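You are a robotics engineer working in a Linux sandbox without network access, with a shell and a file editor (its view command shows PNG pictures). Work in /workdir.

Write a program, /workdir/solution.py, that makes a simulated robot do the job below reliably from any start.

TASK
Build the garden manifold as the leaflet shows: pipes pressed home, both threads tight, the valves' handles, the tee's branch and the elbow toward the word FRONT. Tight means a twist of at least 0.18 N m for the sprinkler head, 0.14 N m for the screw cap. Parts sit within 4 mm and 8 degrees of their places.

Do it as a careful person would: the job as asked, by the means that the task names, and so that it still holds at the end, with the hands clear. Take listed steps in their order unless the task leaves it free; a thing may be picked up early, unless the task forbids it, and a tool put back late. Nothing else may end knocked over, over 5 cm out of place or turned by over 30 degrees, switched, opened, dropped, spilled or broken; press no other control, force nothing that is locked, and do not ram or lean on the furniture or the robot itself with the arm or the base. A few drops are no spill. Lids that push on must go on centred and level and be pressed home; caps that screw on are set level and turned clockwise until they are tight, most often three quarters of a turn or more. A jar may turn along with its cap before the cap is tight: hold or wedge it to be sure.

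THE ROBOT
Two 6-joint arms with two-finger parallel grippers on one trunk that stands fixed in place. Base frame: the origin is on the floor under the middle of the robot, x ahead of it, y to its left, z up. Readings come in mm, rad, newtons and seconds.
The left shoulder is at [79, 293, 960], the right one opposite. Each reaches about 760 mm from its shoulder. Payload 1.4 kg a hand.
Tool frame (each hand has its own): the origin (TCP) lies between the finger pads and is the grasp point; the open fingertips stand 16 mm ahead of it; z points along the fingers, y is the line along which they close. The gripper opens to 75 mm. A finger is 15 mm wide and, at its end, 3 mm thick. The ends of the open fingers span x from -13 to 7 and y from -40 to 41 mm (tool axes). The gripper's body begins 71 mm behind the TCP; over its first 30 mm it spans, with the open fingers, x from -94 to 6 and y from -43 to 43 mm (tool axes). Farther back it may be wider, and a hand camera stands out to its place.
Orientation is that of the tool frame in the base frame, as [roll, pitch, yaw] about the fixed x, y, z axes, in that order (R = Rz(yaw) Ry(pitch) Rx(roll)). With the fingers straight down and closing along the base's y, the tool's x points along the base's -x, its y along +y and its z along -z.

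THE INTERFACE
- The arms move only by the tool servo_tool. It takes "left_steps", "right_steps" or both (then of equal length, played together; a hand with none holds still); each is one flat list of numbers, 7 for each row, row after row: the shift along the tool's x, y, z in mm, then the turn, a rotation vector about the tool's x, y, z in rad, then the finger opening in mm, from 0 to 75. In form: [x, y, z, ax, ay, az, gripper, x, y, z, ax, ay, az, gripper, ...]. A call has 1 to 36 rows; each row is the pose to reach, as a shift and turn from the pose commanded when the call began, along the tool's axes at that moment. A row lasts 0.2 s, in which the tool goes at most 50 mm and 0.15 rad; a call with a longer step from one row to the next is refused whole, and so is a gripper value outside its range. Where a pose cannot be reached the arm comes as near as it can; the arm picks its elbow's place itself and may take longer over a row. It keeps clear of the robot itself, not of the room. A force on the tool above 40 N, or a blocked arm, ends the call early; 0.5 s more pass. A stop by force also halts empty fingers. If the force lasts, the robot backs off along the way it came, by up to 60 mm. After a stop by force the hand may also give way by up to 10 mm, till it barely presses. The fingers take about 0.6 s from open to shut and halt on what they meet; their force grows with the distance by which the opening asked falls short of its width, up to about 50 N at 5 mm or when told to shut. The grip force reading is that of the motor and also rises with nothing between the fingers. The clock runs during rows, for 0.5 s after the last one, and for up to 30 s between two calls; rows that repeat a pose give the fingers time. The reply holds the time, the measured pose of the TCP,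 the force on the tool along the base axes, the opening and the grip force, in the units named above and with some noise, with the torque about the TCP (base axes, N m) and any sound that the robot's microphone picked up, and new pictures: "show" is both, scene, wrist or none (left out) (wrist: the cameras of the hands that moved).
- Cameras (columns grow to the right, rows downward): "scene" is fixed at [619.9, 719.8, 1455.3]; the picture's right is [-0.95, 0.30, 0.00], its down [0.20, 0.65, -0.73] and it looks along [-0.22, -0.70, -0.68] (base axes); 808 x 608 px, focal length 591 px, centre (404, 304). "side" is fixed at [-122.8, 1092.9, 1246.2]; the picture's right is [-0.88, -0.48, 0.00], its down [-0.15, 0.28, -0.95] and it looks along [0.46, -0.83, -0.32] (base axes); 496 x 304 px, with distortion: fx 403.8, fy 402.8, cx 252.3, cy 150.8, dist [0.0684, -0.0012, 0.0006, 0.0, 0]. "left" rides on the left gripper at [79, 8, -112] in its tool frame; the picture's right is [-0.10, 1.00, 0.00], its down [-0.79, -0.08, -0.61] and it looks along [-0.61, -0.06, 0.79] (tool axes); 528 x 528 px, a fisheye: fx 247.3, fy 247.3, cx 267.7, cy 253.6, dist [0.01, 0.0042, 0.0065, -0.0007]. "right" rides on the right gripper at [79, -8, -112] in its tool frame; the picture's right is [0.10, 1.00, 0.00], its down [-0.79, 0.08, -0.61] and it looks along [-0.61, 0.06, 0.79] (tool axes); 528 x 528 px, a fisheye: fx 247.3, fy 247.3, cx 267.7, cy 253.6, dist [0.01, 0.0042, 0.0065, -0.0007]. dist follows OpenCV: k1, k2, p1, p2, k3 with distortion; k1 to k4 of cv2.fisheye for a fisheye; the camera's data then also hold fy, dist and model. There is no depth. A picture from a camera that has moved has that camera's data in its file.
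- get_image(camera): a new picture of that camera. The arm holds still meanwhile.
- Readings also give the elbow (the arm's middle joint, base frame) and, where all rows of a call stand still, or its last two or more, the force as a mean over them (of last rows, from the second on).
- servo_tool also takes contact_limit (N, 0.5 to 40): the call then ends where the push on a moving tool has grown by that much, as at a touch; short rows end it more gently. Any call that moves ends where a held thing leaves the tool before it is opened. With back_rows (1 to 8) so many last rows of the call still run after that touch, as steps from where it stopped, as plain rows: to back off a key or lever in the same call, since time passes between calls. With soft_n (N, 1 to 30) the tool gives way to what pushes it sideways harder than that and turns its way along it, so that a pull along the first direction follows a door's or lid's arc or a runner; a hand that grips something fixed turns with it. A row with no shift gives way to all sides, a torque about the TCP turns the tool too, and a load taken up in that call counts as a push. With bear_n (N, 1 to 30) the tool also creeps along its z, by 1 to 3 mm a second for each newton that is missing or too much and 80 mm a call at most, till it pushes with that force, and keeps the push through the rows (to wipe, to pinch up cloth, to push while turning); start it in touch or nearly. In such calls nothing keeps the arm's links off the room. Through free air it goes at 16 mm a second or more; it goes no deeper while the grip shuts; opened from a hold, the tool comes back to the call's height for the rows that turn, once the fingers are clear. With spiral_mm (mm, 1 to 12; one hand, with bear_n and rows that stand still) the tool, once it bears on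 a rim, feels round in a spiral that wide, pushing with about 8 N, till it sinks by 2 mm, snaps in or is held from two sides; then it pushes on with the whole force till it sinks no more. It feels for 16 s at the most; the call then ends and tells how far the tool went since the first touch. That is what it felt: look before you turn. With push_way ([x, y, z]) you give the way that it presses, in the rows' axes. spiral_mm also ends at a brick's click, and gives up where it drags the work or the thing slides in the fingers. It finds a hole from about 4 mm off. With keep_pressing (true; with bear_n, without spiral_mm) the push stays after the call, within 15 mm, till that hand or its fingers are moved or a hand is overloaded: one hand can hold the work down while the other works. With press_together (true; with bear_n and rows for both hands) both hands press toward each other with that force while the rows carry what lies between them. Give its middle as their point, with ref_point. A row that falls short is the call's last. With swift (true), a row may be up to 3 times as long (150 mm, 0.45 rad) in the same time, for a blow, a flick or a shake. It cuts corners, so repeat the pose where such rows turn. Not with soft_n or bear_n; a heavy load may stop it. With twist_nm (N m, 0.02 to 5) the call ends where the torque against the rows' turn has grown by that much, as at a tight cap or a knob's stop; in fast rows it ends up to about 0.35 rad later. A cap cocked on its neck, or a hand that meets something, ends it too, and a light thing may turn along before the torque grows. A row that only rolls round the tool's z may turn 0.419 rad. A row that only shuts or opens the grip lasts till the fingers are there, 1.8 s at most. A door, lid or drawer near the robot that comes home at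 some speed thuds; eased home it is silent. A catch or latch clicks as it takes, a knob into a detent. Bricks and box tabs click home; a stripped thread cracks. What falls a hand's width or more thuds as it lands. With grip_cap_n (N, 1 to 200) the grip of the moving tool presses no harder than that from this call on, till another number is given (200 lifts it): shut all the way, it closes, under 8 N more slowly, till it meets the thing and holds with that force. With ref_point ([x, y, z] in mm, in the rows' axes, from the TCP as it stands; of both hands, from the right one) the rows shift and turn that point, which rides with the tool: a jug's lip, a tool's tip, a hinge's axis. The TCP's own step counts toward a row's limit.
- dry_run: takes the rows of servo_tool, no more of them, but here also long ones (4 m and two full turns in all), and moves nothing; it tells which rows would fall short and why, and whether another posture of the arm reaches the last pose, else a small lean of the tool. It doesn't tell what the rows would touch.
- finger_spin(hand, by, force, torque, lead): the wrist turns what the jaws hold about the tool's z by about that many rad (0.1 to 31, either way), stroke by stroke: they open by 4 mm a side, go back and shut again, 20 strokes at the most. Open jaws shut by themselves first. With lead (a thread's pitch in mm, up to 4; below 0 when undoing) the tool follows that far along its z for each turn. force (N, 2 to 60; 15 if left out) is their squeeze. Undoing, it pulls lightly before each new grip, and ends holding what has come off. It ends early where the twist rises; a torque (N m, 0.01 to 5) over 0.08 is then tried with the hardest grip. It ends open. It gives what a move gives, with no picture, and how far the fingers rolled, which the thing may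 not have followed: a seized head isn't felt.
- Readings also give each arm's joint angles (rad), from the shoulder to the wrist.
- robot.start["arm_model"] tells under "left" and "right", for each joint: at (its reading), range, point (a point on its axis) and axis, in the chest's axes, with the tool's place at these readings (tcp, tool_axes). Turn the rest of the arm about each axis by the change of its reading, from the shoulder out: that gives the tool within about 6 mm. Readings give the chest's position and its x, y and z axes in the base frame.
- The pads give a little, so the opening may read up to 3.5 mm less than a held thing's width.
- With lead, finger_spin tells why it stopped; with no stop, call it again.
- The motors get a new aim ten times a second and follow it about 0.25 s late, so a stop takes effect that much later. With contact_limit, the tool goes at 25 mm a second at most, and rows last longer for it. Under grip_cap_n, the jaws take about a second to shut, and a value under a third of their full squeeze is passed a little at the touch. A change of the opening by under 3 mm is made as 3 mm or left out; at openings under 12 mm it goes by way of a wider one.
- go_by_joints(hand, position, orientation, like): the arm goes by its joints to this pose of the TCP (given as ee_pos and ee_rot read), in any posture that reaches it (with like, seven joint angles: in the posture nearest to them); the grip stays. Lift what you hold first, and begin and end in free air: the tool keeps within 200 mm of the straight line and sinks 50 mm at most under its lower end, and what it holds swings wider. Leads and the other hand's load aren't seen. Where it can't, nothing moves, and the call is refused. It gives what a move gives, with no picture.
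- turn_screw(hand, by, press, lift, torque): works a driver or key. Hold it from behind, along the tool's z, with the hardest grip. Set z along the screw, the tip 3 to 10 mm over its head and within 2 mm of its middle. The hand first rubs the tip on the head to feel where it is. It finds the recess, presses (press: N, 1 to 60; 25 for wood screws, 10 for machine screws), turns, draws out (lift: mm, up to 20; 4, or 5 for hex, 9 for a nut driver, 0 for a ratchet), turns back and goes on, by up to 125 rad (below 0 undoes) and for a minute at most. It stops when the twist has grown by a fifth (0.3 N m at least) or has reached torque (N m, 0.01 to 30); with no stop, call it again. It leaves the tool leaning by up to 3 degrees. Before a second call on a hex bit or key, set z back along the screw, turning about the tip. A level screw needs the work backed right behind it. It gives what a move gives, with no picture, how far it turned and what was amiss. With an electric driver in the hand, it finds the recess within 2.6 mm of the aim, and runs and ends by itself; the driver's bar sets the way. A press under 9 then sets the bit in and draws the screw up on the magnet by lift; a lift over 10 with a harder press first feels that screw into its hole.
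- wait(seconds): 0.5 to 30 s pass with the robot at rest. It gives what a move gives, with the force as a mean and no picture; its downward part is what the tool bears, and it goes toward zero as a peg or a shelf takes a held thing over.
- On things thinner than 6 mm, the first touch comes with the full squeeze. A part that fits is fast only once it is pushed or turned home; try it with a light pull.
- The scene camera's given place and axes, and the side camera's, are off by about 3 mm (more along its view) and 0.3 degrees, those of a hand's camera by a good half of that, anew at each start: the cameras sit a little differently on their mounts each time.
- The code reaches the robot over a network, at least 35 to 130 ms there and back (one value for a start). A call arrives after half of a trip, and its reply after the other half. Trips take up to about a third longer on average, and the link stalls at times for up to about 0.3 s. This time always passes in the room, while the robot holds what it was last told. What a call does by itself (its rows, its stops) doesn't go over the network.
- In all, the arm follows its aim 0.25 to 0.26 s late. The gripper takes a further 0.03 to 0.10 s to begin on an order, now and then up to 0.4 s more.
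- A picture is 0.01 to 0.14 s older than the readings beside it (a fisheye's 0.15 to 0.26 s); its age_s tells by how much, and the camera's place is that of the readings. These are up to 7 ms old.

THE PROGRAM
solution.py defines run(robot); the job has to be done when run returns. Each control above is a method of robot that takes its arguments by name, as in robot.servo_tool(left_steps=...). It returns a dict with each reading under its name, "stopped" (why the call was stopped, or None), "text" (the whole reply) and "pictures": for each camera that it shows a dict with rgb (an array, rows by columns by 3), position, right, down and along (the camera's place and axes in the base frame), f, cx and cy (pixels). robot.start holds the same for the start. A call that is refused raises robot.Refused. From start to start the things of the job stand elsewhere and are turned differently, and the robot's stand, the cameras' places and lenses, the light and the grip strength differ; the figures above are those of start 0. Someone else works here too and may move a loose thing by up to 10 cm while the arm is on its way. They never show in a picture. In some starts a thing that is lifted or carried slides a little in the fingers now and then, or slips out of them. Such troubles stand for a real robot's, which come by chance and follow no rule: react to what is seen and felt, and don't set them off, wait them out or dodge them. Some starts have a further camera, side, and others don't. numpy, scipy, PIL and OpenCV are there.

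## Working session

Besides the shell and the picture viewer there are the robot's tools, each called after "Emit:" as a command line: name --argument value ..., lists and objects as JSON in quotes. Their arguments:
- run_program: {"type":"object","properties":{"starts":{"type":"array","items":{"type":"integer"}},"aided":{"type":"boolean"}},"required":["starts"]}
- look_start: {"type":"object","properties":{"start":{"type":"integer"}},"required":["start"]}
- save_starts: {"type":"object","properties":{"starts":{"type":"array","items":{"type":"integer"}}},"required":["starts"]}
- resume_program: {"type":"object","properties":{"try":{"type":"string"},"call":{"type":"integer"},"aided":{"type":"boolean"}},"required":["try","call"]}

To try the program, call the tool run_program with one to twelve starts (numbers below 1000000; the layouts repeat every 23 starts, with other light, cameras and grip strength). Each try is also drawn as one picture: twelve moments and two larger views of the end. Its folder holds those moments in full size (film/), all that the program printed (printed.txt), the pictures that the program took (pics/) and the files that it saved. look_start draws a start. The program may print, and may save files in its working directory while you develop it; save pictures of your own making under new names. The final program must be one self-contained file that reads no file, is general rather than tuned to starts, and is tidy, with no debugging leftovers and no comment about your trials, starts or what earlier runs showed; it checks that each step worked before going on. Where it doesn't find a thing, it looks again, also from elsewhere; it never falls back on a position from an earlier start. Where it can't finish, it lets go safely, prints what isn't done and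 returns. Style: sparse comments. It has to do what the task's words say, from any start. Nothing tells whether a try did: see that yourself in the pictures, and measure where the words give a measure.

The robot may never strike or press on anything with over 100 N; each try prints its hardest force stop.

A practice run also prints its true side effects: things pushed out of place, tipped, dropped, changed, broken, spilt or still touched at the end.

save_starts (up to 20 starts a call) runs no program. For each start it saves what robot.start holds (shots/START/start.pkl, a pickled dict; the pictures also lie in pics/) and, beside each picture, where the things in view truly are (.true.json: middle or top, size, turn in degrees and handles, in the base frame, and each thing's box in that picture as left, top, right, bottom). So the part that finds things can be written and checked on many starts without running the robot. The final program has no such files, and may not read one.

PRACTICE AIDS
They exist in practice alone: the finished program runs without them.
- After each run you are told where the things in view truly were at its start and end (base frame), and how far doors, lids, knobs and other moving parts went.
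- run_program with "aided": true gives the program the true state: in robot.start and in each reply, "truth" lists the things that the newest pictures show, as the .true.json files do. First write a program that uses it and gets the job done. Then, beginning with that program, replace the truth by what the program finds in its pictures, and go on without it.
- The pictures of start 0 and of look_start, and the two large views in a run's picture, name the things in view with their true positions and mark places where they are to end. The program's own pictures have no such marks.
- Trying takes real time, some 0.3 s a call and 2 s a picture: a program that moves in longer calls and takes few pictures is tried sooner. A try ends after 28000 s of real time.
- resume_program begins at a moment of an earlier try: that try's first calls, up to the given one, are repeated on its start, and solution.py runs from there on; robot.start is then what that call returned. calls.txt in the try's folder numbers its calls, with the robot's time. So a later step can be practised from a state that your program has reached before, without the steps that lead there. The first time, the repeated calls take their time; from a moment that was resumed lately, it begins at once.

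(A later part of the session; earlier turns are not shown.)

```bash
cd /workdir && cat src/cc_colour.py | cut -c1-220; cat src/d_outline.py src/e_kinematics.py src/f_match.py src/g_world.py
```

```text
# ---------------------------------------------------------------- colours

# material, weight, mean of (log brightness, red - green, blue - green) against the table, Cholesky factor
COLOURS = (
    (TABLE, 0.13, -0.45, 0.03, -0.07, 0.193, -0.002, 0.02, -0.009, -0.013, 0.032),
    (TABLE, 0.86, -0.02, 0, -0.01, 0.135, -0.004, 0.015, 0.011, -0.008, 0.022),
    (TABLE, 0.01, 0.04, -0.08, 0.1, 0.101, -0.002, 0.015, 0.004, -0.008, 0.032),
    (WOOD, 0.39, -0.81, 0.18, -0.21, 0.233, 0.018, 0.032, 0.008, -0.016, 0.03),
    (WOOD, 0.61, -0.44, 0.2, -0.28, 0.159, -0.025, 0.031, -0.012, 0.008, 0.038),
    (PLANK, 0.41, -1.3, 0.19, -0.13, 0.42, -0.045, 0.052, 0.055, -0.049, 0.04),
    (PLANK, 0.59, -0.85, 0.22, -0.1, 0.16, 0.023, 0.047, -0.006, -0.028, 0.025),
    (GREY, 0.05, -0.97, 0.1, -0.12, 0.495, 0, 0.065, -0.012, -0.077, 0.056),
    (GREY, 0.67, -1.01, -0.04, 0.08, 0.234, -0.027, 0.043, 0.033, -0.039, 0.032),
    (GREY, 0.28, -0.4, -0.1, 0.15, 0.243, 0.011, 0.03, -0.009, -0.02, 0.024),
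    (BLACK, 0.54, -1.84, 0.15, -0.19, 0.298, -0.006, 0.039, -0.006, -0.033, 0.049),
    (BLACK, 0.46, -1.42, 0.08, -0.1, 0.408, 0.008, 0.072, 0.002, -0.098, 0.045),
    (WHITE, 0.7, -0.62, 0.03, -0.04, 0.216, -0.011, 0.029, 0.011, -0.02, 0.028),
    (WHITE, 0.3, 0.06, -0.03, 0.06, 0.145, -0.004, 0.018, 0.013, -0.011, 0.021),
    (YELLOW, 0.14, -1.19, 0.2, -1.36, 0.203, 0.007, 0.045, 0.05, -0.086, 0.199),
    (YELLOW, 0.86, -0.49, 0.1, -1.26, 0.245, -0.039, 0.03, 0.184, 0.06, 0.224),
    (ORANGE, 0.65, -1.22, 0.63, -0.92, 0.241, 0.033, 0.056, 0.007, -0.116, 0.123),
    (ORANGE, 0.35, -0.57, 0.53, -0.59, 0.215, -0.082, 0.072, 0.033, -0.02, 0.164),
    (GREEN, 1, -1.32, -0.5, -0.47, 0.265, -0.048, 0.132, 0.056, 0.017, 0.065),
    (RED, 0.74, -1.44, 1.12, -0.19, 0.183, 0.032, 0.113, 0.033, 0.007, 0.073),
    (RED, 0.26, -1.11, 1.11, -0.01, 0.242, -0.062, 0.128, 0.026, -0.005, 0.036),
    (BLUE, 0.56, -1.24, -0.22, 0.54, 0.202, -0.031, 0.085, 0.034, -0.071, 0.041),
    (BLUE, 0.44, -1.07, -0.37, 0.66, 0.235, -0.002, 0.086, 0.032, -0.049, 0.037),
    (BRASS, 0.63, -1.11, 0.27, -0.93, 0.341, -0.016, 0.04, 0.02, 0.023, 0.137),
    (BRASS, 0.37, -0.24, 0.12, -0.69, 0.245, -0.064, 0.039, 0.218, -0.092, 0.14),
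    (HOLE, 1, -1.74, -0.09, 0.11, 0.312, -0.003, 0.052, 0.01, -0.04, 0.041),
)
LEVELS = 56


def table_white(view):
    """Colour of the lit table top, by which all other colours are judged."""
    grid = np.stack(np.meshgrid(np.arange(20, 510, 3.0), np.arange(10, 300, 3.0)), -1).reshape(-1, 2)
    rays = view.rays(grid)
    x, y, _ = (view.eye + rays * (TABLE_Z - view.eye[2]) / np.minimum(rays[:, 2:], -0.1)).T
    colours = sample(view.rgb, grid[view.inside(grid) & (x > 250) & (x < 620) & (np.abs(y) < 600)])
    light = colours.mean(1)
    table = colours[light > 0.72 * np.percentile(light, 90)]
    unclipped = table[table.max(1) <= max(245, np.percentile(table.max(1), 15))]
    tint = np.median(unclipped / unclipped.mean(1, keepdims=True), 0)
    return tint * np.percentile(table.mean(1), 70)


class Palette:
    """How well a colour of one camera suits each material, from 0 to 1."""

    def __init__(self, white):
        self.white, steps = white, 255 * ((np.arange(LEVELS) + 0.5) / LEVELS) ** 2
        rgb = np.stack(np.meshgrid(steps, steps, steps, indexing='ij'), -1).reshape(-1, 3)
        r, g, b = np.log(rgb / white + 0.06).T
        hues = np.stack([(r + g + b) / 3, r - g, b - g], -1)
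        density = np.zeros((LEVELS ** 3, UNKNOWN + 1), np.float32)
        for material, weight, *numbers in COLOURS:
            L = np.zeros((3, 3))
            L[np.tril_indices(3)] = numbers[3:]
            for share, shade in ((1, (0, 0, 0)), (0.3 * (material in (YELLOW, ORANGE, GREEN, RED, BLUE)), (0.5, 0, 0.2 * numbers[2]))):
                z = (hues + shade - numbers[:3]) @ np.linalg.inv(L).T
                density[:, material] += share * weight / np.linalg.det(L) * (1 + dot(z, z) / 7) ** -5
        self.table = density / (density.max(1, keepdims=True) + 0.3)
        clipped = (rgb.max(1) > 245) & (rgb.min(1) > 200)
        self.table[np.ix_(clipped, [TABLE, WHITE, GREY])] = 1, 1, 0.1
        self.table[:, BLACK] = np.maximum(self.table[:, BLACK], 0.6 * self.table[:, HOLE])
        self.table[:, ROBOT] = self.table[:, [BLACK, HOLE]].max(1)
        self.table[:, HOLE] = np.clip(-0.4 - hues[:, 0], 0, 1)

    @staticmethod
    def index(rgb):
        r, g, b = np.moveaxis((np.sqrt(np.maximum(rgb, 0) / 255.1) * LEVELS).astype(np.int32), -1, 0)
        return (r * LEVELS + g) * LEVELS + b

    def suits(self, rgb, material):
        return self.table[self.index(rgb), material]


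# ---------------------------------------------------------------- outlines of known things in a picture

TABLE_Z = 720.0


class Body:
    def __init__(self, name, shape, T, holder=None):
        self.name, self.shape, self.T, self.holder = name, shape, T, holder
        self.slots = self.anchor = None
        self.sureness = 0.0

    @property
    def centre(self):
        return apply(self.T, self.shape.centre)

    def storey(self):
        return self.holder.storey() + 1 if isinstance(self.holder, Body) else 0


def cast(bodies, eye, rays):
    """Distance, body and material that each ray meets first; the background is body -1."""
    distance, owner, material = np.full(len(rays), np.inf), np.full(len(rays), -1), np.full(len(rays), UNKNOWN)
    for k, body in enumerate(bodies):
        to = body.centre - eye
        reach = to @ to - body.shape.radius ** 2 - 1
        near = np.flatnonzero(rays @ to > np.sqrt(reach)) if reach > 0 else np.arange(len(rays))
        if len(near):
            R = body.T[:3, :3]
            t, solid = body.shape.cast((eye - body.T[:3, 3]) @ R, rays[near] @ R)
            first = t < distance[near]
            near = near[first]
            distance[near], owner[near], material[near] = t[first], k, body.shape.material[solid[first]]
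    return distance, owner, material


class Outline:
    """Visible edge points of some bodies among all; normals point from the body's surface outward."""

    def __init__(self, view, bodies, among, step=3.0):
        eye, rows = view.eye, [np.zeros((0, 9))]
        for body in bodies:
            distance = max(norm(body.centre - eye) - body.shape.radius / 2, 90.0)
            spacing = float(np.clip(step * distance / view.focal[0], 1.0, 6.0)) * (1 + (body.shape.radius > 100))
            local, tangents = body.shape.lines(apply(inverse(body.T), eye), spacing)
            rows.append(np.c_[local, tangents @ body.T[:3, :3].T, np.full(len(local), among.index(body)),
                              np.arange(len(local)), np.full(len(local), spacing)])
        rows = np.concatenate(rows)
        self.among, self.local, self.owner = among, rows[:, :3], rows[:, 6].astype(int)
        self.index, self.spacing = rows[:, 7].astype(int), rows[:, 8]
        points = self.points()
        self.pixels = view.project(points)
        along = view.project(points + 0.05 * rows[:, 3:6]) - self.pixels
        self.length = np.minimum(norm(along) / 0.05 * self.spacing, 8.0)
        self.normals = unit(along) @ [[0, 1], [-1, 0]]
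        self.keep(view.inside(self.pixels))
        depth = norm(self.points() - eye)
        sides = self.pixels + np.array([-0.4, 0.4, -2.2, 2.2])[:, None, None] * self.normals
        distance, owner, material = (a.reshape(4, -1) for a in cast(among, eye, view.rays(sides.reshape(-1, 2))))
        gap = np.where(owner[:2] == self.owner, np.abs(distance[:2] - depth), np.inf)
        own, every = (gap + 1e3 * (material[:2] >= HOLE)).argmin(0), np.arange(len(depth))
        self.normals *= (1 - 2 * own)[:, None]
        self.inner, self.outer = material[own, every], material[1 - own, every]
        slack = 1.5 + 0.3 * np.sqrt(depth)
        self.keep((gap[own, every] < slack) & (distance[:2].min(0) > depth - slack) & (self.inner != self.outer)
                  & (material[:2] == material[2:]).all(0) & ((self.outer != ROBOT) | (self.inner == ROBOT)))

    def keep(self, chosen):
        for name, value in vars(self).items():
            if isinstance(value, np.ndarray):
                setattr(self, name, value[chosen])

    def points(self):
        T = np.array([body.T for body in self.among])[self.owner]
        return (T[:, :3, :3] @ self.local[..., None])[..., 0] + T[:, :3, 3]


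# ---------------------------------------------------------------- the arms' geometry

SIDES = {'left': 1.0, 'right': -1.0}
JOINT_LOW = np.array([-2.5, -1.536, 0.30, -1.536, -1.536, -2.059])
JOINT_HIGH = np.array([2.5, 2.059, 3.054, 1.536, 1.536, 2.059])
UPPER_ARM, FOREARM, FOREARM_BEND = 264.0, np.hypot(245, 60), np.arctan2(60, 245)
JOINT_AXES = (2, 1, 1, 1, 0, 2)
FINGERS_DOWN = turn(1, np.pi)
WRIST_TO_TOOL = pose([-44, 0, -166.3]) @ FINGERS_DOWN


def shoulder(hand):
    return np.array([60.0, 300 * SIDES[hand], 960.0])


def links(hand, q):
    """Frames of the six joints and of the tool."""
    q = np.asarray(q, float) + [0, 0, 0, -np.pi, 0, 0]
    steps = (shoulder(hand), (20, 0, 0), (0, 0, UPPER_ARM), (-60, 0, 245), (0, 0, -74), (0, 0, 0))
    frames = [np.eye(4)]
    for k in range(6):
        frames.append(frames[-1] @ pose(steps[k]) @ turn(JOINT_AXES[k], q[..., k]))
    return frames[1:] + [frames[-1] @ WRIST_TO_TOOL]


def solve_joints(hand, T):
    """Joint angles for tool poses, and how far each pose is inside the arm's limits (rad)."""
    wrist = T @ inverse(WRIST_TO_TOOL)
    x, y, z = np.moveaxis(wrist[..., :3, 3] - shoulder(hand), -1, 0)
    bearing = np.arctan2(y, x)
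    M = turn(2, -bearing) @ wrist
    pitch = np.arctan2(M[..., 0, 2], M[..., 2, 2])
    r, z = np.hypot(x, y) - 20 + 74 * np.sin(pitch), z + 74 * np.cos(pitch)
    cos = (r * r + z * z - UPPER_ARM ** 2 - FOREARM ** 2) / (2 * UPPER_ARM * FOREARM)
    bend = np.arccos(np.clip(cos, -1, 1))
    lean = np.arctan2(r, z) - np.arctan2(FOREARM * np.sin(bend), UPPER_ARM + FOREARM * np.cos(bend))
    q = np.stack([bearing, lean, bend + FOREARM_BEND, pitch + np.pi - lean - bend - FOREARM_BEND,
                  np.arcsin(np.clip(-M[..., 1, 2], -1, 1)), np.arctan2(M[..., 1, 0], M[..., 1, 1])], -1)
    margin = np.minimum(q - JOINT_LOW, JOINT_HIGH - q).min(-1)
    return q, np.minimum(margin, np.where(cos < 1, bend - 0.2, 0.8 - cos))


def jacobian(hand, q):
    """Shift of the TCP and turn of the tool for each joint's turn."""
    frames = links(hand, q)
    axes = np.array([frame[:3, k] for frame, k in zip(frames, JOINT_AXES)])
    return np.c_[np.cross(axes, frames[6][:3, 3] - np.array(frames)[:6, :3, 3]), axes].T


def leaning(heading, tilt):
    """Tool pointing down, its fingers raised by tilt toward the heading."""
    return turn(2, heading) @ turn(1, -np.asarray(tilt)) @ FINGERS_DOWN


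# ---------------------------------------------------------------- matching outlines to a picture

class Matches:
    """The picture's edges across each outline point, weighed by contrast and by the colours on both sides."""

    def __init__(self, view, outline, reach):
        self.view, self.outline = view, outline
        steps, normals = np.arange(-reach - 2.5, reach + 2.6, 0.5), outline.normals
        self.start = view.project(outline.points())
        line = self.start[:, None] + steps[:, None] * normals[:, None]
        aside = 0.8 * normals[:, None, ::-1] * [1, -1]
        rgb = (sample(view.rgb, line + aside) + sample(view.rgb, line - aside)) / 2
        linear = 255 * (rgb / 255) ** 1.7
        slope = norm(linear[:, 2:] - linear[:, :-2])
        slope = (slope[:, 2:] + 2 * slope[:, 1:-1] + slope[:, :-2]) / 4
        before, here, after = slope[:, 1:-3], slope[:, 2:-2], slope[:, 3:-1]
        peak = (here > before) & (here >= after)
        self.offsets = steps[4:-4] + peak * 0.25 * (before - after) / np.minimum(before - 2 * here + after, -1e-6)
        light = rgb[:, 4:-4].mean(-1)
        contrast = here / (1.7 * ((light + 10) / 255) ** 0.7 * (light + 40))
        index, table = view.palette.index(rgb), view.palette.table
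        own, other = outline.inner[:, None], outline.outer[:, None]
        inner = table[index[:, :-8], own]
        outer = np.where(other == UNKNOWN, 1 - 0.6 * table[index[:, 8:], own], table[index[:, 8:], other])
        self.strength = (peak * contrast ** 2 / (contrast ** 2 + np.where(own == WHITE, 0.06, 0.1) ** 2) * np.minimum(contrast / 0.6 + 0.6, 1.2)
                         * (0.08 + 0.92 * inner ** 0.4) * (0.3 + 0.7 * outer ** 0.3))

    def residuals(self, pixels, sigma):
        """For each point at pixels: the way to its edge and the trust in that."""
        way = self.offsets - dot(pixels - self.start, self.outline.normals)[:, None]
        weights = self.strength * np.exp(-0.5 * (way / np.reshape(sigma, (-1, 1))) ** 2)
        total = weights.sum(1) + 1e-9
        return dot(weights, way) / total, total / (total + 0.15) * np.minimum(1, dot(weights, self.strength) / total)

    def support(self, body):
        """Share of the body's visible outline that the picture bears out, and that outline's length."""
        own = self.outline.owner == self.outline.among.index(body)
        length = self.outline.length * own
        trust = self.residuals(self.view.project(self.outline.points()), 1.0)[1]
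        return (trust @ length) / (length.sum() + 1e-6), length.sum()


def twist_rows(view, outline):
    """Pixels of the outline's points, and how each moves across its edge for a twist about the base's origin."""
    points = outline.points()
    pixels = view.project(points + np.vstack([np.zeros(3), 0.01 * np.eye(3)])[:, None])
    G = dot(pixels[1:] - pixels[0], outline.normals).T / 0.01
    return pixels[0], np.c_[G, np.cross(points, G)]


def about(point):
    """Turns a twist about this point into one about the base's origin."""
    A = np.eye(6)
    A[:3, 3:] = np.cross(point, np.eye(3)).T
    return A


def both_axes(T):
    return np.kron(np.eye(2), T[:3, :3])


def about_middle(body, covariance):
    """A covariance about the body's middle as one about its origin."""
    A = about(body.centre - body.T[:3, 3])
    return A @ covariance @ A.T


def spread(shift, angle):
    """Covariance of a pose from its deviations in mm and degrees."""
    return np.diag(np.r_[np.broadcast_to(shift, 3), np.broadcast_to(angle, 3) * DEG] ** 2)


# ---------------------------------------------------------------- what is known of the room and the arms

class World:
    """A Kalman filter over the arms' errors and the poses of all things."""

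    def __init__(self):
        self.x, self.P = np.zeros(0), np.zeros((0, 0))
        self.arms, self.bodies = {}, []

    def extend(self, mean, covariance):
        slots = len(self.x) + np.arange(len(mean))
        self.x, self.P = np.r_[self.x, mean], block_diag(self.P, covariance)
        return slots

    def put(self, body, T, covariance, holder=None):
        """Starts the body's estimate anew at T; it and the covariance are kept in the frame of any holder."""
        if body.slots is None:
            body.slots = self.extend(np.zeros(6), covariance)
        if body not in self.bodies:
            self.bodies.append(body)
        self.x[body.slots] = self.P[body.slots] = self.P[:, body.slots] = 0
        self.P[np.ix_(body.slots, body.slots)] = covariance
        body.holder, body.anchor, body.T = holder, inverse(holder.T) @ T if holder else T, T

    def doubt(self, body, covariance):
        self.P[np.ix_(body.slots, body.slots)] += covariance

    def forget(self, body):
        if body in self.bodies:
            self.bodies.remove(body)
        body.holder = None

    def measure(self, arm, body, T):
        """Takes in that the arm's camera, from where it is thought to be, has seen the body at T."""
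        S = np.linalg.solve(about(body.T[:3, 3]), self.sensitivity(body) - arm.sensitivity(camera=True))
        gain = self.P @ S.T @ np.linalg.inv(S @ self.P @ S.T + spread(3, 0.8))
        self.x, self.P = self.x + gain @ offset(T, body.T), self.P - gain @ S @ self.P
        self.refresh()

    def refresh(self):
        for arm in self.arms.values():
            arm.T = arm.true_pose(arm.q, arm.lash)
        for body in sorted(self.bodies, key=Body.storey):
            T = nudged(body.anchor, self.x[body.slots])
            body.T = body.holder.T @ T if body.holder else T

    def sensitivity(self, body):
        """The body's twist for each change of the state."""
        if isinstance(body.holder, Body):
            S = self.sensitivity(body.holder)
        else:
            S = body.holder.sensitivity() if body.holder else np.zeros((6, len(self.x)))
        if body.slots is not None:
            S[:, body.slots] = about(body.T[:3, 3]) @ (both_axes(body.holder.T) if body.holder else np.eye(6))
        return S

    def observe(self, arm, view, skip=()):
        """Fits the state to a picture; returns each body's support in it."""
        prior, hands = self.x.copy(), [other.hand_body() for other in self.arms.values()]
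        own = hands[list(self.arms.values()).index(arm)]
        among = self.bodies + hands
        view.T, view.hands = arm.camera(), hands
        wanted = [body for body in self.bodies if body not in skip and view.may_show(body)] + [own] * (arm.gap > 60)
        covariance = self.P
        for stage, floor in enumerate((2.0, 1.3, 0.9)):
            outline = Outline(view, wanted, among) if stage != 1 else outline
            outline.keep((outline.inner != ROBOT) | (outline.pixels[:, 1] < 305))
            seen = [(body, outline.owner == among.index(body)) for body in wanted]
            relative = [self.sensitivity(body) - arm.sensitivity(camera=True) for body in wanted]
            rows, sigma = twist_rows(view, outline)[1], np.zeros(len(outline.owner))
            for (body, own_points), S in zip(seen, relative):
                sigma[own_points] = dot(rows[own_points] @ (S @ covariance @ S.T), rows[own_points])
            sigma = np.clip(np.sqrt(sigma) * 0.6 ** stage, floor, 6.0 / 2 ** stage)
            matches = Matches(view, outline, np.ceil(2 * sigma.max(initial=1.5)))
            for _ in range(3):
                pixels, rows = twist_rows(view, outline)
                way, trust = matches.residuals(pixels, sigma)
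                weights = trust * outline.length / 3 / np.maximum(sigma, 1) ** 2
                H, g = np.zeros_like(self.P), np.zeros_like(self.x)
                for (body, own_points), S in zip(seen, relative):
                    J, A = rows[own_points], about(body.centre)
                    information = J.T @ (J * weights[own_points, None])
                    blunt = np.linalg.inv(np.eye(6) + information @ A @ MODEL_ERROR @ A.T)
                    H += S.T @ blunt @ information @ S
                    g += S.T @ blunt @ J.T @ (weights * way)[own_points]
                gain = np.linalg.solve(np.eye(len(g)) + self.P @ H, self.P)
                self.x = prior + gain @ (g + H @ (self.x - prior))
                self.refresh()
                view.T, own.T = arm.camera(), arm.T
        self.P = (gain + gain.T) / 2
        return {body: matches.support(body) for body in wanted}


MODEL_ERROR = spread(0.15, 0.25)
```

```bash
cd /workdir && cat src/h_arm.py src/i_clear.py src/j_grips.py
```

```text
# ---------------------------------------------------------------- an arm

GIVE = 1 / np.array([80.0, 80, 80, 11, 11, 11]) + 1 / 450
BACKLASH = np.array([0.155, 0.03, 0.015, 0.005, 0.058, 0.03]) * DEG
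DRIFT = spread(0.35, 0.09)
OPEN = 75.0


def read_pose(reply, hand):
    return pose(reply[hand + '_ee_pos'], Rotation.from_euler('xyz', reply[hand + '_ee_rot']).as_matrix())


class Arm:
    """Takes and gives true poses; its errors are part of the world's state."""

    def __init__(self, robot, world, hand):
        self.robot, self.world, self.hand = robot, world, hand
        self.q = solve_joints(hand, read_pose(robot.start, hand))[0]
        self.command, self.lash = self.q.copy(), np.zeros(6)
        self.gap, self.opening = robot.start[hand + '_finger_gap'], OPEN
        self.mount = inverse(read_pose(robot.start, hand)) @ View(robot.start['pictures'][hand]).T
        self.palette = self.view = self.stopped = self.width = None
        self.unsure, self.sounds, self.support = np.ones(6), '', {}
        # the joints' zero errors are taken to cancel at the tool where it points down
        down = solve_joints(hand, pose([380, 250 * SIDES[hand], 880]) @ FINGERS_DOWN)[0]
        tie = np.vstack([np.eye(6), -jacobian(hand, down)[:3]])
        zero = np.array([0.4, 0.7, 0.4, 3, 2.5, 3]) * DEG
        slots = world.extend(tie @ [0, 0.5 * DEG, 0, 0, 0, 0], tie * zero ** 2 @ tie.T + np.diag([0] * 6 + [16] * 3))
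        self.zero, self.base = slots[:6], slots[6:]
        self.sag = world.extend(np.array([0, 1.5, 1, 1.7, 2.4, 0]) * DEG, np.diag(np.array([0, 1, 1, 0.5, 0.5, 0]) * DEG) ** 2)
        self.drift = world.extend(np.zeros(6), DRIFT)
        self.seat = world.extend(np.zeros(6), spread((1.3, 1.3, 2.3), 0.18))
        self.T = self.true_pose(self.q, self.lash)
        world.arms[hand] = self

    def levers(self, q):
        """The hand's lever about each joint, in metres."""
        frames = links(self.hand, q)
        mass = (frames[6] @ [-44, 0, -90, 1])[..., :3]
        return np.stack([dot(frame[..., :3, k], np.cross(mass - frame[..., :3, 3], -UP))
                         for frame, k in zip(frames, JOINT_AXES)], -1) / 1000

    def errors(self, q, lash):
        return self.world.x[self.zero] + self.world.x[self.sag] * self.levers(q) - BACKLASH * lash

    def true_pose(self, q, lash):
        x = self.world.x
        return nudged(shifted(links(self.hand, q + self.errors(q, lash))[6], x[self.base]), x[self.drift])

    def joints(self, T):
        """Readings at which the tool truly is at T, and the margin to the arm's limits."""
        x = self.world.x
        undone = pose(T[..., :3, 3] - x[self.base] - x[self.drift[:3]],
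                      Rotation.from_rotvec(-x[self.drift[3:]]).as_matrix() @ T[..., :3, :3])
        q, margin = solve_joints(self.hand, undone)
        q = q - self.errors(q - x[self.zero], 0)
        inside = np.minimum(np.minimum(q - JOINT_LOW, JOINT_HIGH - q).min(-1), q[..., 2] - FOREARM_BEND - 0.2)
        return q, np.minimum(margin + 0.03, inside)

    def camera(self, T=None):
        step = self.world.x[self.seat]
        return (self.T if T is None else T) @ self.mount @ nudged(np.eye(4), step)

    def sensitivity(self, camera=False):
        S, A = np.zeros((6, len(self.world.x))), about(self.T[:3, 3])
        J = A @ jacobian(self.hand, self.q + self.world.x[self.zero])
        S[:, self.zero], S[:, self.sag], S[:3, self.base], S[:, self.drift] = J, J * self.levers(self.q), np.eye(3), A
        if camera:
            T = self.camera()
            S[:, self.seat] = about(T[:3, 3]) @ both_axes(T)
        return S

    def hand_body(self):
        return Body('hand', gripper(round(self.gap)), self.T, self)

    def note(self, reply, passed=()):
        """Takes in the readings after a call that led through the joint angles passed."""
        q, world = solve_joints(self.hand, read_pose(reply, self.hand))[0], self.world
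        path = np.diff(np.vstack([self.q, *passed, q]), axis=0)
        for step in path:
            self.lash = np.clip(self.lash + step / (0.1 * DEG), -1, 1)
        kept = np.exp(-(np.abs(path).sum(0) @ [500, 500, 400, 200, 150, 100]) / 80)
        world.x[self.drift] *= kept
        world.P[self.drift] *= kept
        world.P[:, self.drift] *= kept
        world.P[np.ix_(self.drift, self.drift)] += (1 - kept ** 2) * DRIFT
        self.q, self.gap = q, reply[self.hand + '_finger_gap']
        self.force = np.array(reply[self.hand + '_wrist_force'])
        self.torque = np.array(reply[self.hand + '_wrist_torque'])
        self.grip = reply[self.hand + '_grasp_force']
        world.refresh()

    def take_in(self, picture):
        view = View(picture)
        view.T = self.camera()
        view.palette = self.palette = self.palette or Palette(table_white(view))
        return view

    def friction(self, q):
        """How far each joint trails its command while it moves."""
        band = np.array([0.24, 0.06, 0.40, 0.32, 0.31, 0.31])
        band[1] += 1.6 * abs(self.levers(q)[1])
        return band * DEG

    def lead(self, q, force):
        """How far the command has to lead each joint for the tool to push with this force."""
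        return GIVE * (jacobian(self.hand, q)[:3].T @ force) / 1000

    def send(self, commands, passed=(), opening=None, look=False, **options):
        """Plays rows of commanded joint angles; returns whether the arm got through them."""
        opening = self.opening if opening is None else opening
        letting_go, self.opening = self.opening == 0 < opening, opening
        rows, stride = [self.command], 2.9 if options.get('swift') else 1.0
        for command in commands:
            step = offset(*links(self.hand, np.array([command, rows[-1]]))[6])
            rows += list(np.linspace(rows[-1], command, int(max(norm(step[:3]) / 44, norm(step[3:]) / 0.13) / stride) + 2)[1:])
        chunks = np.array_split(rows[1:] + rows[-1:] * (2 if look else 0), len(rows) // 34 + 1)
        for chunk in chunks:
            steps = inverse(links(self.hand, self.command)[6]) @ links(self.hand, chunk)[6]
            rows = np.c_[steps[:, :3, 3], Rotation.from_matrix(steps[:, :3, :3]).as_rotvec(), [opening] * len(steps)]
            reply = self.robot.servo_tool(**{self.hand + '_steps': np.round(rows, 5).ravel().tolist()}, **options,
                                          **({'show': 'wrist'} if look and chunk is chunks[-1] else {}))
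            self.command, self.stopped = chunk[-1], reply['stopped']
            self.sounds += ' ' + str(reply.get('heard', ''))
            if self.stopped:
                break
        self.note(reply, () if self.stopped else passed)
        if self.stopped or letting_go:
            self.command, self.unsure = self.q, np.ones(6)
        if look and self.stopped:
            self.look()
        elif look:
            self.view = self.take_in(reply['pictures'][self.hand])
            self.support = self.world.observe(self, self.view)
        return not self.stopped

    def look(self):
        stopped = self.stopped
        self.hold(rows=1, look=True)
        self.stopped = stopped

    def rows(self, path, pace, force=np.zeros(3)):
        """Commands along a path of joint angles, ahead of it by the joints' friction and by a push."""
        rows, start = [], self.q
        way = np.clip((self.command - self.q - self.lead(self.q, force)) / self.friction(self.q), -1, 1)
        for end in path:
            step = offset(*links(self.hand, np.array([end, start]))[6])
            count = int(max(norm(step[:3]) / pace, max(norm(step[3:]), np.abs(end - start).max()) / 0.1)) + 1
            ahead = np.sign(end - start)
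            way = ahead + (way - ahead) * np.exp(-np.abs(end - start) / (0.1 * DEG))
            rows += list(np.linspace(start, end, count + 1)[1:] + self.friction(end) * way + self.lead(end, force))
            start = end
        return np.array(rows), way

    def follow(self, path, pace=30.0, **options):
        """Moves through free air along a path of joint angles."""
        before, (rows, way) = self.q, self.rows(path, pace)
        if not self.send(np.vstack([rows, rows[-1]]), path[:-1], **options):
            return False
        # the true command is not reported, so it is inferred from where the joints come to rest
        band = self.friction(self.q)
        moved = (np.abs(way) > 0.9) & ((self.q - before) * way > 0.15 * DEG)
        error = self.q + band * np.where(moved, way, np.clip((self.command - self.q) / band, -1.2, 1.2)) - self.command
        self.command = self.command + error * np.maximum(self.unsure, 0.3)
        self.unsure = np.where(moved, self.unsure / (1 + self.unsure), self.unsure)
        return True

    def line(self, *poses):
        """Joint angles along straight lines through the poses."""
        points, start = [], self.T
        for T in poses:
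            step = offset(T, start)
            count = int(max(norm(step[:3]) / 12, norm(step[3:]) / 0.09)) + 1
            points += [nudged(start, step * k / count) for k in range(1, count + 1)]
            start = T
        return self.joints(np.array(points))[0]

    def go(self, *poses, **options):
        return self.follow(self.line(*poses), **options)

    def touch(self, *poses, force=0.0, pace=3.0, **options):
        """Moves slowly where the hand may meet something, and presses down with this force."""
        path = self.line(*poses)
        rows = self.rows(path, pace, -force * UP)[0]
        return self.send(np.vstack([rows, rows[-1]]), path[:-1], **options)

    def pulse(self, q, force, stay=3):
        """Presses down for a moment from the joint angles q."""
        top, rest = (q + self.lead(q, -push * UP) for push in (force, 2))
        count = max(4, int(norm(offset(*links(self.hand, np.array([top, q]))[6])[:3]) / 32) + 1)
        return self.send(np.vstack([np.linspace(self.command, top, count + 1)[1:], [top] * stay,
                                    np.linspace(top, rest, count + 1)[1:]]))

    def hold(self, opening=None, rows=2, **options):
        return self.send(np.array([self.command] * rows), opening=opening, **options)


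# ---------------------------------------------------------------- keeping clear of things

FAR = 25.0
FINGER_SKIN = Shape(block(FINGER, ROBOT)).skin(7)
PALM = [(x, y, -84, 17) for x in (-80, -56, -32, -8) for y in (-36, -12, 12, 36)]
WRIST = [(-44, 0, z, 40) for z in (-115, -145, -175)]
CAMERA = [(79, 0, -116, 26), (50, 0, -120, 22), (20, 0, -120, 22)]


def balls(points, radius=0.0):
    return np.c_[points, np.full(len(points), radius)]


def finger_balls(gap):
    finger = FINGER_SKIN + [0, gap / 2, 0]
    return balls(np.vstack([finger, finger * [1, -1, 1]]))


def hand_balls(gap):
    return np.vstack([finger_balls(gap), PALM, WRIST, CAMERA])


def carried(T, local):
    """Balls (x, y, z, radius) given in a frame, at each pose of that frame."""
    points = apply(T, local[:, :3])
    return np.concatenate([points, np.broadcast_to(local[:, 3:], points.shape[:-1] + (1,))], -1)


def forearm_balls(hand, q):
    elbow, wrist = (frame[..., :3, 3] for frame in links(hand, q)[2:4])
    points = np.stack([wrist + s * (elbow - wrist) for s in (0, 0.25, 0.5)], -2)
    return np.concatenate([points, np.full(points.shape[:-1] + (1,), 45.0)], -1)


def clearance(sets, bodies, floor=TABLE_Z):
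    """For each set of balls, the least distance to the bodies and the table, up to FAR."""
    points, radii = sets[..., :3].reshape(-1, 3), sets[..., 3].ravel()
    gaps = np.minimum(points[:, 2] - radii - floor, FAR)
    low, high = points.min(0, initial=np.inf), points.max(0, initial=-np.inf)
    for body in bodies:
        centre, half = body.centre, np.abs(body.T[:3, :3]) @ body.shape.half + FAR
        if (centre + half + 45 > low).all() and (centre - half - 45 < high).all():
            near = np.flatnonzero(points[:, 2] - radii < centre[2] + half[2])
            near = near[(np.abs(points[near] - centre) < half + radii[near, None]).all(1)]
            distance = body.shape.distances(apply(inverse(body.T), points[near])).min(1) - radii[near]
            gaps[near] = np.minimum(gaps[near], distance)
    return gaps.reshape(sets.shape[:-1]).min(-1, initial=FAR)


def surroundings(left, right):
    """Room kept for what stands behind and beside the two boards, and for the robot's trunk."""
    x, left, right = (left[0] + right[0]) / 2, left[1], right[1]
    behind = block([(x + dx, y, TABLE_Z + z) for dx, z in ((140, 0), (230, 260), (400, 260), (400, 0))
                    for y in (right + 130, left - 110)], UNKNOWN)
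    beside = block([(x + dx, right - dy, TABLE_Z + z) for dy, z in ((192, 0), (230, 75), (400, 75), (400, 0))
                    for dx in (-60, 200)], UNKNOWN)
    zones = [behind, beside, box((x + 100, x + 400), (left + 125, left + 400), (TABLE_Z, TABLE_Z + 350), UNKNOWN),
             box((-100, 125), (-400, 400), (0, 1020), UNKNOWN)]
    return [Body('surroundings', Shape(zone), np.eye(4)) for zone in zones]


# ---------------------------------------------------------------- ways to hold and to rest each part

ROUND, PLAY = 24, 16.0
EVERY_SPIN = tuple(range(0, 360, 15))


def zone(height, width, cost=0.0, spins=(0,), depths=(0, 7), frame=np.eye(4), aside=0.0):
    return frame @ pose([0, 0, height]), width, cost, spins, [(aside, 0, depth) for depth in depths]


def pipe_zones(*heights):
    return [zone(height, 2 * PIPE, 0.004 * height, depths=(0, 7.5)) for height in heights]


VALVE_ZONES = [zone(69, 2 * FITTING, 0.1, EVERY_SPIN, (3,)), zone(42, 37, 0.2, (90, 270), (5,))]
# each part's number of turns that look alike, and where the pads may take it
HOLDS = {
    'long pipe': (ROUND, pipe_zones(50, 68, 85, 100)),
    'short pipe': (ROUND, pipe_zones(44, 54, 66)),
    'stub pipe': (ROUND, pipe_zones(42, 50)),
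    'blue valve': (1, VALVE_ZONES),
    'red valve': (1, VALVE_ZONES),
    'tee': (1, [zone(42, 2 * FITTING, 0, (90, 270), (0,)), zone(66, 2 * FITTING, 0.15, EVERY_SPIN, (3,))]),
    'elbow': (1, [zone(24, 2 * FITTING, 0, (90, 270)), zone(13, 2 * FITTING, 0.3, (0, 180), (4, 7))]),
    'adaptor': (6, [zone(28, 31, 0, (90,)), zone(11, 2 * FITTING, 0.5, (0, 15, 30, 45), (7,)),
                    zone(41, 19.4, 0.8, (0, 15, 30, 45), (10,))]),
    'hose tail': (ROUND, [zone(16, 2 * FITTING)]),
    'sprinkler head': (ROUND, [zone(10, 31.8, depths=(6, 9))]),
    'screw cap': (ROUND, [zone(10, 31.2, depths=(6, 9))]),
    'stop end': (ROUND, [zone(15, 2 * FITTING, depths=(2, 7))]),
    'washer': (ROUND, [zone(1.5, 31, depths=(10,)), zone(1.5, 31, 0.3, depths=(13.2,), aside=3)]),
}


REVERSIBLE = ('long pipe', 'short pipe', 'stub pipe', 'washer')
# how a part may come to lie (lean, and turn about its axis): steady ways, in which it may be set down, and others
STANDING, LYING, UPSIDE_DOWN = (0, 0), (90, 0), (180, 0)
VALVE_RESTS = [STANDING, (93, 15), (93, 165)], [UPSIDE_DOWN, (90, -90)]
RESTS = {
    'long pipe': ([STANDING, LYING], []),
    'short pipe': ([STANDING, LYING], []),
    'stub pipe': ([STANDING, LYING], []),
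    'blue valve': VALVE_RESTS,
    'red valve': VALVE_RESTS,
    'tee': ([STANDING, LYING, (90, 180)], [UPSIDE_DOWN]),
    'elbow': ([LYING, (90, 180)], [STANDING, (15, 90)]),
    'adaptor': ([STANDING, (85, 0)], [(112, 0), UPSIDE_DOWN]),
    'hose tail': ([STANDING, LYING], [(104, 0), UPSIDE_DOWN]),
    'sprinkler head': ([STANDING, (101, 0)], [(25, 0), (163, 0)]),
    'screw cap': ([STANDING, LYING], [(28, 0), (152, 0), UPSIDE_DOWN]),
    'stop end': ([STANDING, LYING], [(25, 0), UPSIDE_DOWN]),
    'washer': ([STANDING], []),
}


def resting(name, ways):
    """The part's poses on a level top at height 0, with its middle over the origin."""
    shape, poses = SHAPES[name], []
    for lean, spin in ways:
        T = turn(1, lean * DEG) @ turn(2, spin * DEG)
        poses.append(shifted(T, -np.r_[apply(T, shape.centre)[:2], apply(T, shape.points)[:, 2].min()]))
    return np.array(poses)


class Kind:
    """All grips that suit a part, as tool poses in its frame."""

    def __init__(self, name):
        self.shape, (order, zones) = SHAPES[name], HOLDS[name]
        self.round, self.alike = order == ROUND, turn(2, np.arange(order) * 2 * np.pi / order)
        if name in REVERSIBLE:
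            self.alike = np.vstack([self.alike, self.alike @ pose(2 * self.shape.centre[2] * UP) @ turn(1, np.pi)])
        self.skin = balls(self.shape.skin(7))
        itself, tilts = [Body(name, self.shape, np.eye(4))], np.arange(-135, 136, 7.5) * DEG
        grips, widths, costs = [], [], []
        for frame, width, cost, spins, touches in zones:
            for spin, touch in product(spins, touches):
                G = frame @ leaning(spin * DEG, tilts) @ inverse(pose(touch))
                shut = clearance(carried(G, hand_balls(width + 3)), itself, -np.inf)
                wide = clearance(carried(G @ pose([0, 0, -12]), hand_balls(width + PLAY)), itself, -np.inf)
                palm = clearance(carried(G, np.array(PALM + CAMERA)), itself, -np.inf)
                good = (shut > 1) & (wide > 2) & (palm > 5)
                grips += list(G[good])
                widths += [width] * good.sum()
                costs += [cost + 0.02 * touch[2]] * good.sum()
        self.grips, self.widths, self.costs = np.array(grips), np.array(widths), np.array(costs)

    def squared(self, T):
        """T with a round part turned about its axis so that its y axis lies level."""
        across = np.cross(UP, T[:3, 2])
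        if not self.round or norm(across) < 0.15:
            return T
        return pose(T[:3, 3], np.column_stack([np.cross(unit(across), T[:3, 2]), unit(across), T[:3, 2]]))


kind_of = lru_cache(None)(Kind)
```

```bash
cd /workdir && cat src/k_find.py src/l_paths.py
```

```text
# ---------------------------------------------------------------- finding things

BACKDROP = (WOOD, PLANK, UNKNOWN)
WAYS = 16


class Clues:
    """A picture's edges at half size, by their direction and by the material within; known things are left blank."""

    def __init__(self, view, known):
        self.view, self.made = view, {}
        image = cv2.GaussianBlur(np.log(view.rgb + 25), (0, 0), 0.8)
        gx, gy = cv2.Sobel(image, cv2.CV_32F, 1, 0) / 8, cv2.Sobel(image, cv2.CV_32F, 0, 1) / 8
        xx, xy, yy = dot(gx, gx), dot(gx, gy), dot(gy, gy)
        self.angles = np.arange(WAYS) * 2 * np.pi / WAYS
        self.energy = xx + yy + 1e-9
        self.edges = [np.float32(np.maximum(np.cos(2 * a) * (xx - yy) + np.sin(2 * a) * 2 * xy, 0) / self.energy) ** 2
                      for a in self.angles[:WAYS // 2]]
        grid = np.stack(np.meshgrid(*(np.arange(0, n, 2.0) for n in view.size)), -1)
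        material = cast(known + view.hands, view.eye, view.rays(grid.reshape(-1, 2)))[2].reshape(grid.shape[:2])
        self.clear = view.inside(grid) & np.isin(material, BACKDROP)
        self.colours = view.palette.index(view.rgb)

    def suits(self, material):
        return self.view.palette.table[:, material][self.colours]

    def patches(self, materials):
        """Where the colours suit one of the materials and an edge is near."""
        suits = cv2.blur(np.max([self.suits(m) for m in materials], 0) ** 0.5, (5, 5))
        return (suits * cv2.dilate(self.energy / (self.energy + 0.04 ** 2), np.ones((21, 21))))[::2, ::2]

    def maps(self, material):
        if material not in self.made:
            suits = self.suits(material)
            within, beyond, maps = 0.08 + 0.92 * suits ** 0.4, 0.3 + 0.7 * (1 - 0.8 * suits) ** 0.5, []
            sharp = self.energy / (self.energy + (0.02 if material == WHITE else 0.04) ** 2)
            for k, angle in enumerate(self.angles):
                step = np.round(2.3 * np.array([np.sin(angle), np.cos(angle)])).astype(int)
                edges = (sharp * self.edges[k % len(self.edges)]
                         * np.roll(within, step, (0, 1)) * np.roll(beyond, -step, (0, 1)))
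                maps.append(cv2.blur(cv2.dilate(edges, np.ones((5, 5))), (5, 5))[::2, ::2])
            self.made[material] = (np.array(maps, np.float32) - 0.3) * self.clear
        return self.made[material]


class Templates:
    """A thing's outline from all sides, as points, normals, materials and length."""
    COUNT, POINTS = 240, 56

    def __init__(self, name):
        self.shape, self.made = SHAPES[name], {}
        self.materials = sorted(set(self.shape.material) - {HOLE, UNKNOWN})
        k = np.arange(self.COUNT) + 0.5
        self.sides = turn(2, 2.39996 * k) @ turn(1, np.arccos(1 - 2 * k / self.COUNT))
        self.view = View(dict(right=(1, 0, 0), down=(0, -1, 0), along=-UP, position=220 * UP, f=300, cx=150, cy=150,
                              rgb=np.zeros((300, 300, 3))))

    def make(self, side):
        if side not in self.made:
            body = Body('', self.shape, inverse(self.sides[side]) @ pose(-self.shape.centre))
            outline = Outline(self.view, [body], [body], 2.0)
            outline.keep(outline.inner < HOLE)
            run = np.cumsum(outline.length)
            k = np.searchsorted(run, (np.arange(self.POINTS) + 0.5) / self.POINTS * run[-1])
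            self.made[side] = np.c_[outline.local[k], outline.normals[k] @ [[1, 0, 0], [0, -1, 0]] @ body.T[:3, :3],
                                    np.searchsorted(self.materials, outline.inner[k]), np.full(len(k), run[-1])]
        return self.made[side]

    def scores(self, clues, poses, shifts):
        """How well each pose, moved by each of its shifts, matches the picture's edges."""
        view, maps = clues.view, np.stack([clues.maps(m) for m in self.materials])
        eyes = apply(inverse(poses), view.eye[None])[:, 0] - self.shape.centre
        rows = np.array([self.make(side) for side in (eyes @ self.sides[:, :3, 2].T).argmax(1)])
        points = apply(poses, rows[..., :3])
        pixels = view.project(points)
        slopes = np.stack([view.project(points + axis) - pixels for axis in np.eye(3)], -1)
        normals = (slopes @ (rows[..., 3:6] @ np.swapaxes(poses[:, :3, :3], 1, 2))[..., None])[..., 0]
        way = np.round(np.arctan2(normals[..., 1], normals[..., 0]) * WAYS / (2 * np.pi)).astype(int) % WAYS
        index = (rows[..., 6].astype(int) * WAYS + way)[..., None].astype(np.int32)
        for axis, size in ((1, maps.shape[2]), (0, maps.shape[3])):
            place = np.float32(slopes[:, :, axis] / 2) @ np.float32(np.swapaxes(shifts, 1, 2))
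            index = index * size + np.clip(place + np.float32(pixels[..., axis, None] / 2 + 0.5), 0, size - 1).astype(np.int32)
        return maps.ravel()[index].mean(1) * np.sqrt(rows[:, :1, 7])


templates_of = lru_cache(None)(Templates)


def top_height(points, known):
    """Height of the table or board under each point."""
    height = np.full(points.shape[:-1], TABLE_Z)
    for body in known:
        for (x0, x1), (y0, y1), (_, z) in SLABS.get(body.name, ()):
            x, y = np.moveaxis((points[..., :2] - body.T[:2, 3]) @ body.T[:2, :2], -1, 0)
            height[(x > x0) & (x < x1) & (y > y0) & (y < y1)] = TABLE_Z + z
    return height


STEP, TILE = 3.0, 42.0


def guesses(name, clues, known, area, count):
    """The best matching poses of a part that rests within the area (two corners), found tile by tile."""
    templates, shape, poses = templates_of(name), SHAPES[name], []
    for T in resting(name, sum(RESTS[name], [])):
        order = HOLDS[name][0] if abs(T[2, 2]) > 0.99 else 1
        turns = 1 if order == ROUND else int(np.pi / order * norm(apply(T, shape.points)[:, :2]).max() / STEP) + 1
        poses += list(turn(2, np.arange(turns) * 2 * np.pi / order / turns) @ T)
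    poses = np.array(poses)
    points, middles = apply(poses, shape.points), apply(poses, shape.centre[None])[:, 0, 2]
    levels = 8 * np.unique(np.round(middles / 8 + 0.5))[:, None, None] * UP
    feet = np.take_along_axis(points, np.argsort(points[..., 2] + np.arange(points.shape[1]) % 4 * 6, 1)[:, :24, None], 1)
    tile = np.stack(np.meshgrid(*[np.arange(-TILE / 2, TILE / 2, STEP)] * 2, 0), -1).reshape(-1, 3)
    span = int((TILE + 2 * shape.radius) / 3) + 3
    around = 1.5 * np.stack(np.meshgrid(*[np.arange(-span, span + 1)] * 2, 0, indexing='ij'), -1).reshape(-1, 3)
    under = np.int32(np.round((tile[:, None] + feet[:, None])[..., :2] / 1.5) + span) @ np.int32([2 * span + 1, 1])
    patches, found = [c.patches(templates.materials) for c in clues], []
    for x, y in product(*(np.arange(low + TILE / 2, high + TILE / 2, TILE) for low, high in zip(*area))):
        middle, seen, votes = np.array([x, y, TABLE_Z]), [], 0
        for c, patch in zip(clues, patches):
            pixels = c.view.project(middle + tile + levels) / 2
            clear = sample(np.float32(c.clear), pixels)
            if clear.max() > 0.5 and norm(c.view.eye - middle) < 380:
                seen.append(c)
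                votes = votes + clear * (sample(patch, pixels) - 0.25)
        if np.max(votes) > 0:
            lift = (top_height(middle + around, known)[under] - feet[:, None, :, 2]).max(-1) - TABLE_Z
            shifts = tile + lift[..., None] * UP
            scores = sum(templates.scores(c, shifted(poses, middle), shifts) for c in seen) / np.sqrt(len(seen))
            found += [(scores[k].max(), shifted(poses[k], middle + shifts[k, scores[k].argmax()]))
                      for k in np.argsort(-scores.max(1))[:40]]
    chosen = []
    for _, T in sorted(found, key=lambda f: -f[0]):
        near = [U for U in chosen if norm(apply(T, shape.centre) - apply(U, shape.centre)) < 5 * STEP]
        if len(near) < 4 and all(likeness(name, T, U) < np.cos(25 * DEG) for U in near):
            chosen.append(T)
        if len(chosen) == count:
            break
    return chosen


def likeness(name, T, U):
    """Cosine of the angle by which two poses of a thing look different."""
    axis = T[:3, 2] @ U[:3, 2]
    if HOLDS[name][0] == 1:
        return min(axis, T[:3, 1] @ U[:3, 1])
    return abs(axis) if name in REVERSIBLE else axis


def refine(body, views, known, covariance):
    """Fits the body's pose to the edges in the pictures; covariance is that of its first guess, about its middle."""
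    frame = pose(body.centre) @ pose(rotation=body.T[:3, :3])
    local, step, A = inverse(frame) @ body.T, np.zeros(6), about(body.centre)
    for sigma in (3.0, 1.8, 1.1):
        outlines = [(view, Outline(view, [body], [body] + known + view.hands)) for view in views]
        matches = [Matches(view, outline, np.ceil(2 * sigma)) for view, outline in outlines if len(outline.owner)]
        for _ in range(3):
            H = np.linalg.inv(covariance)
            g = -H @ step
            for match in matches:
                pixels, rows = twist_rows(match.view, match.outline)
                way, trust = match.residuals(pixels, sigma)
                J, weights = rows @ A, trust * match.outline.length / 3 / sigma ** 2
                H, g = H + J.T @ (J * weights[:, None]), g + J.T @ (weights * way)
            step = step + np.linalg.solve(H, g)
            body.T = nudged(frame, step) @ local


def evidence(body, views, known):
    """How much the pictures speak for the body, by its outline and its colours, and that outline's length."""
    total = seen = 0.0
    for view in views:
        among = [body] + known + view.hands
        outline = Outline(view, [body], among)
        if not len(outline.owner):
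            continue
        support, length = Matches(view, outline, 2).support(body)
        total, seen = total + (support - 0.2) * length, seen + length
        grid = np.stack(np.meshgrid(*map(np.arange, outline.pixels.min(0), outline.pixels.max(0), [2, 2])), -1)
        grid = grid[view.inside(grid)]
        _, owner, material = cast(among, view.eye, view.rays(grid))
        suits = view.palette.suits(sample(view.rgb, grid), material) ** 0.3
        for m in set(material[owner == 0]) - {HOLE, UNKNOWN}:
            own = suits[(owner == 0) & (material == m)]
            total += 6 * np.sqrt(len(own)) * (min(own.mean(), 0.75) - 0.62)
    return total, seen


def overlap(body, other):
    """Share of the body that lies within the other; pegs, on which parts stand, don't count."""
    if norm(body.centre - other.centre) > body.shape.radius + other.shape.radius or other.name.endswith('board'):
        return 0.0
    return np.mean(other.shape.distances(apply(inverse(other.T) @ body.T, body.shape.core)).min(1) < 0)


# how far a thing may be from where it was guessed, and the handicap of a fit with that freedom
FREEDOMS = (spread((3, 3, 0.7), (1.5, 1.5, 10)), 0.0), (spread(3, 10), 0.04)


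def find(names, views, known, area):
    """Looks for things of these names (one for each entry); returns those found, the surest first."""
    known, wanted, found, candidates = list(known), list(names), [], []

    def judged(body, near, handicap):
        total, length = evidence(body, near, known)
        body.sureness = total / (length + 40)
        return total - handicap * length, body, near, handicap, len(found)

    clues = [Clues(view, known) for view in views]
    for name in dict.fromkeys(names):
        for T, (covariance, handicap) in product(guesses(name, clues, known, area, 8 + 4 * names.count(name)), FREEDOMS):
            body = Body(name, SHAPES[name], T)
            near = [view for view in views if view.may_show(body)]
            refine(body, near, known, covariance)
            candidates.append(judged(body, near, handicap))
    while candidates and wanted:
        candidates.sort(key=lambda c: c[0])
        _, body, near, handicap, among = candidates.pop()
        if body.name not in wanted or any(overlap(body, other) > 0.1 for other in known):
            continue
        if among < len(found):
            candidates.append(judged(body, near, handicap))
        else:
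            found.append(body)
            known.append(body)
            wanted.remove(body.name)
    return found


def find_slab(name, view, area, height, tilt):
    """Finds a board or the header by its colour against the table; it may seem off by this height and tilt."""
    (_, x), (_, y), (_, z) = SLABS[name][0]
    grid = np.stack(np.meshgrid(np.arange(-x - 21, x + 24, 6), np.arange(-y - 21, y + 24, 6), z / 2), -1).reshape(-1, 3)
    beyond = (np.abs(grid[:, :2]) - [x, y]).max(1)
    random = np.random.default_rng(0)
    chosen = random.permutation(np.flatnonzero(beyond > -24))[:500]
    grid, signs = grid[chosen], -np.sign(beyond[chosen])
    own = view.palette.suits(view.rgb, PLANK if name == 'header' else WOOD)
    mask = cv2.GaussianBlur(own ** 0.3 - view.palette.suits(view.rgb, TABLE) ** 0.3, (0, 0), 1.5)
    steps, results = np.array([15, 15, height, tilt * DEG, tilt * DEG, 10 * DEG]), []
    for yaw in (-150, -90, -30):
        tries = np.c_[random.uniform(*area, (2000, 2)), np.zeros((2000, 3)), random.normal(yaw, 25, 2000) * DEG]
        for k in range(18):
            poses = pose(tries[:, :3] + TABLE_Z * UP) @ turn(0, tries[:, 3]) @ turn(1, tries[:, 4]) @ turn(2, tries[:, 5])
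            pixels = view.project(apply(poses, grid))
            scores = (sample(mask, pixels) * view.inside(pixels)) @ signs / len(signs)
            scores -= 0.002 * norm(tries[:, 2:5] / steps[2:5]) ** 2
            best = np.argsort(-scores)[:20]
            tries = np.repeat(tries[best], 15, 0) + random.normal(size=(300, 6)) * steps * 0.86 ** k
        results.append((scores[best[0]], poses[best[0]]))
    score, T = max(results, key=lambda result: result[0])
    T = T @ turn(2, np.pi * (T[0, 1] < 0))
    bodies = [Body(name, SHAPES[name], T @ turn(2, angle)) for angle in (0, np.pi)[:1 + (name == 'header')]]
    for body in bodies:
        refine(body, [view], [], spread((5, 5, min(height, 5)), (min(tilt, 1.5), min(tilt, 1.5), 2)))
        body.sureness = score
    return max(bodies, key=lambda body: evidence(body, [view], [])[0])


# ---------------------------------------------------------------- ways through the room

LEVERS = np.array([500, 500, 420, 240, 170, 90])


def bearing(arm, point):
    x, y, _ = point - shoulder(arm.hand)
    return np.arctan2(y, x)


def room(arm, q, local, obstacles):
    """Clearance of the forearm and of the balls on the tool at these joint angles."""
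    return np.minimum(clearance(carried(arm.true_pose(q, 0), local), obstacles),
                      clearance(forearm_balls(arm.hand, q), obstacles))


def path_to(arm, goal, local, obstacles, edge):
    """A short clear path of joint angles to the goal, which keeps beyond x = edge where it can."""
    nodes = [arm.q, goal]
    ends, spare = arm.true_pose(np.array(nodes), 0), room(arm, np.array(nodes), local, obstacles)
    for T in ends:
        heading = bearing(arm, T[:3, 3])
        outward = turn(2, heading)[:3, 0]
        stops = [shifted(T @ pose([0, 0, -back]), rise * UP) for back in (0, 45) for rise in (5, 50, 100, 160, 230)]
        stops += [pose(shoulder(arm.hand) + 400 * outward + rise * UP) @ leaning(heading, 0.6) for rise in (0, 70, 140)]
        for stop in stops:
            q, margin = arm.joints(shifted(stop, -np.arange(0, 200, 20)[:, None] * outward))
            nodes += list(q[margin > 0.04][:1])
    nodes = np.array(nodes)
    lengths = norm((nodes[:, None] - nodes) * LEVERS)
    costs, tried = lengths + 30, set()
    while True:
        total, before = dijkstra(costs, indices=1, return_predecessors=True)
        if np.isinf(total[0]):
            raise Trouble('no clear way for the %s arm' % arm.hand)
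        route = [0]
        while route[-1] != 1:
            route.append(before[route[-1]])
        untried = [(i, j) for i, j in zip(route, route[1:]) if (i, j) not in tried]
        if not untried:
            return nodes[route[1:]]
        for i, j in untried:
            q = np.linspace(nodes[i], nodes[j], int(lengths[i, j] / 14) + 3)[1:-1]
            places = arm.true_pose(q, 0)[:, :3, 3]
            beyond = np.maximum(norm(places[:, None] - ends[:, :3, 3]) - 75, 0)
            gaps = room(arm, q, local, obstacles)
            risk = 2 * np.mean(places[:, 0] < edge) + 2 * np.mean(np.exp(-gaps / 5))
            clear = (gaps >= np.minimum((spare - 1.5 + 0.2 * beyond).min(1), 16)).all()
            costs[i, j] = costs[j, i] = costs[i, j] * (1 + risk) if clear else np.inf
            tried |= {(i, j), (j, i)}
```

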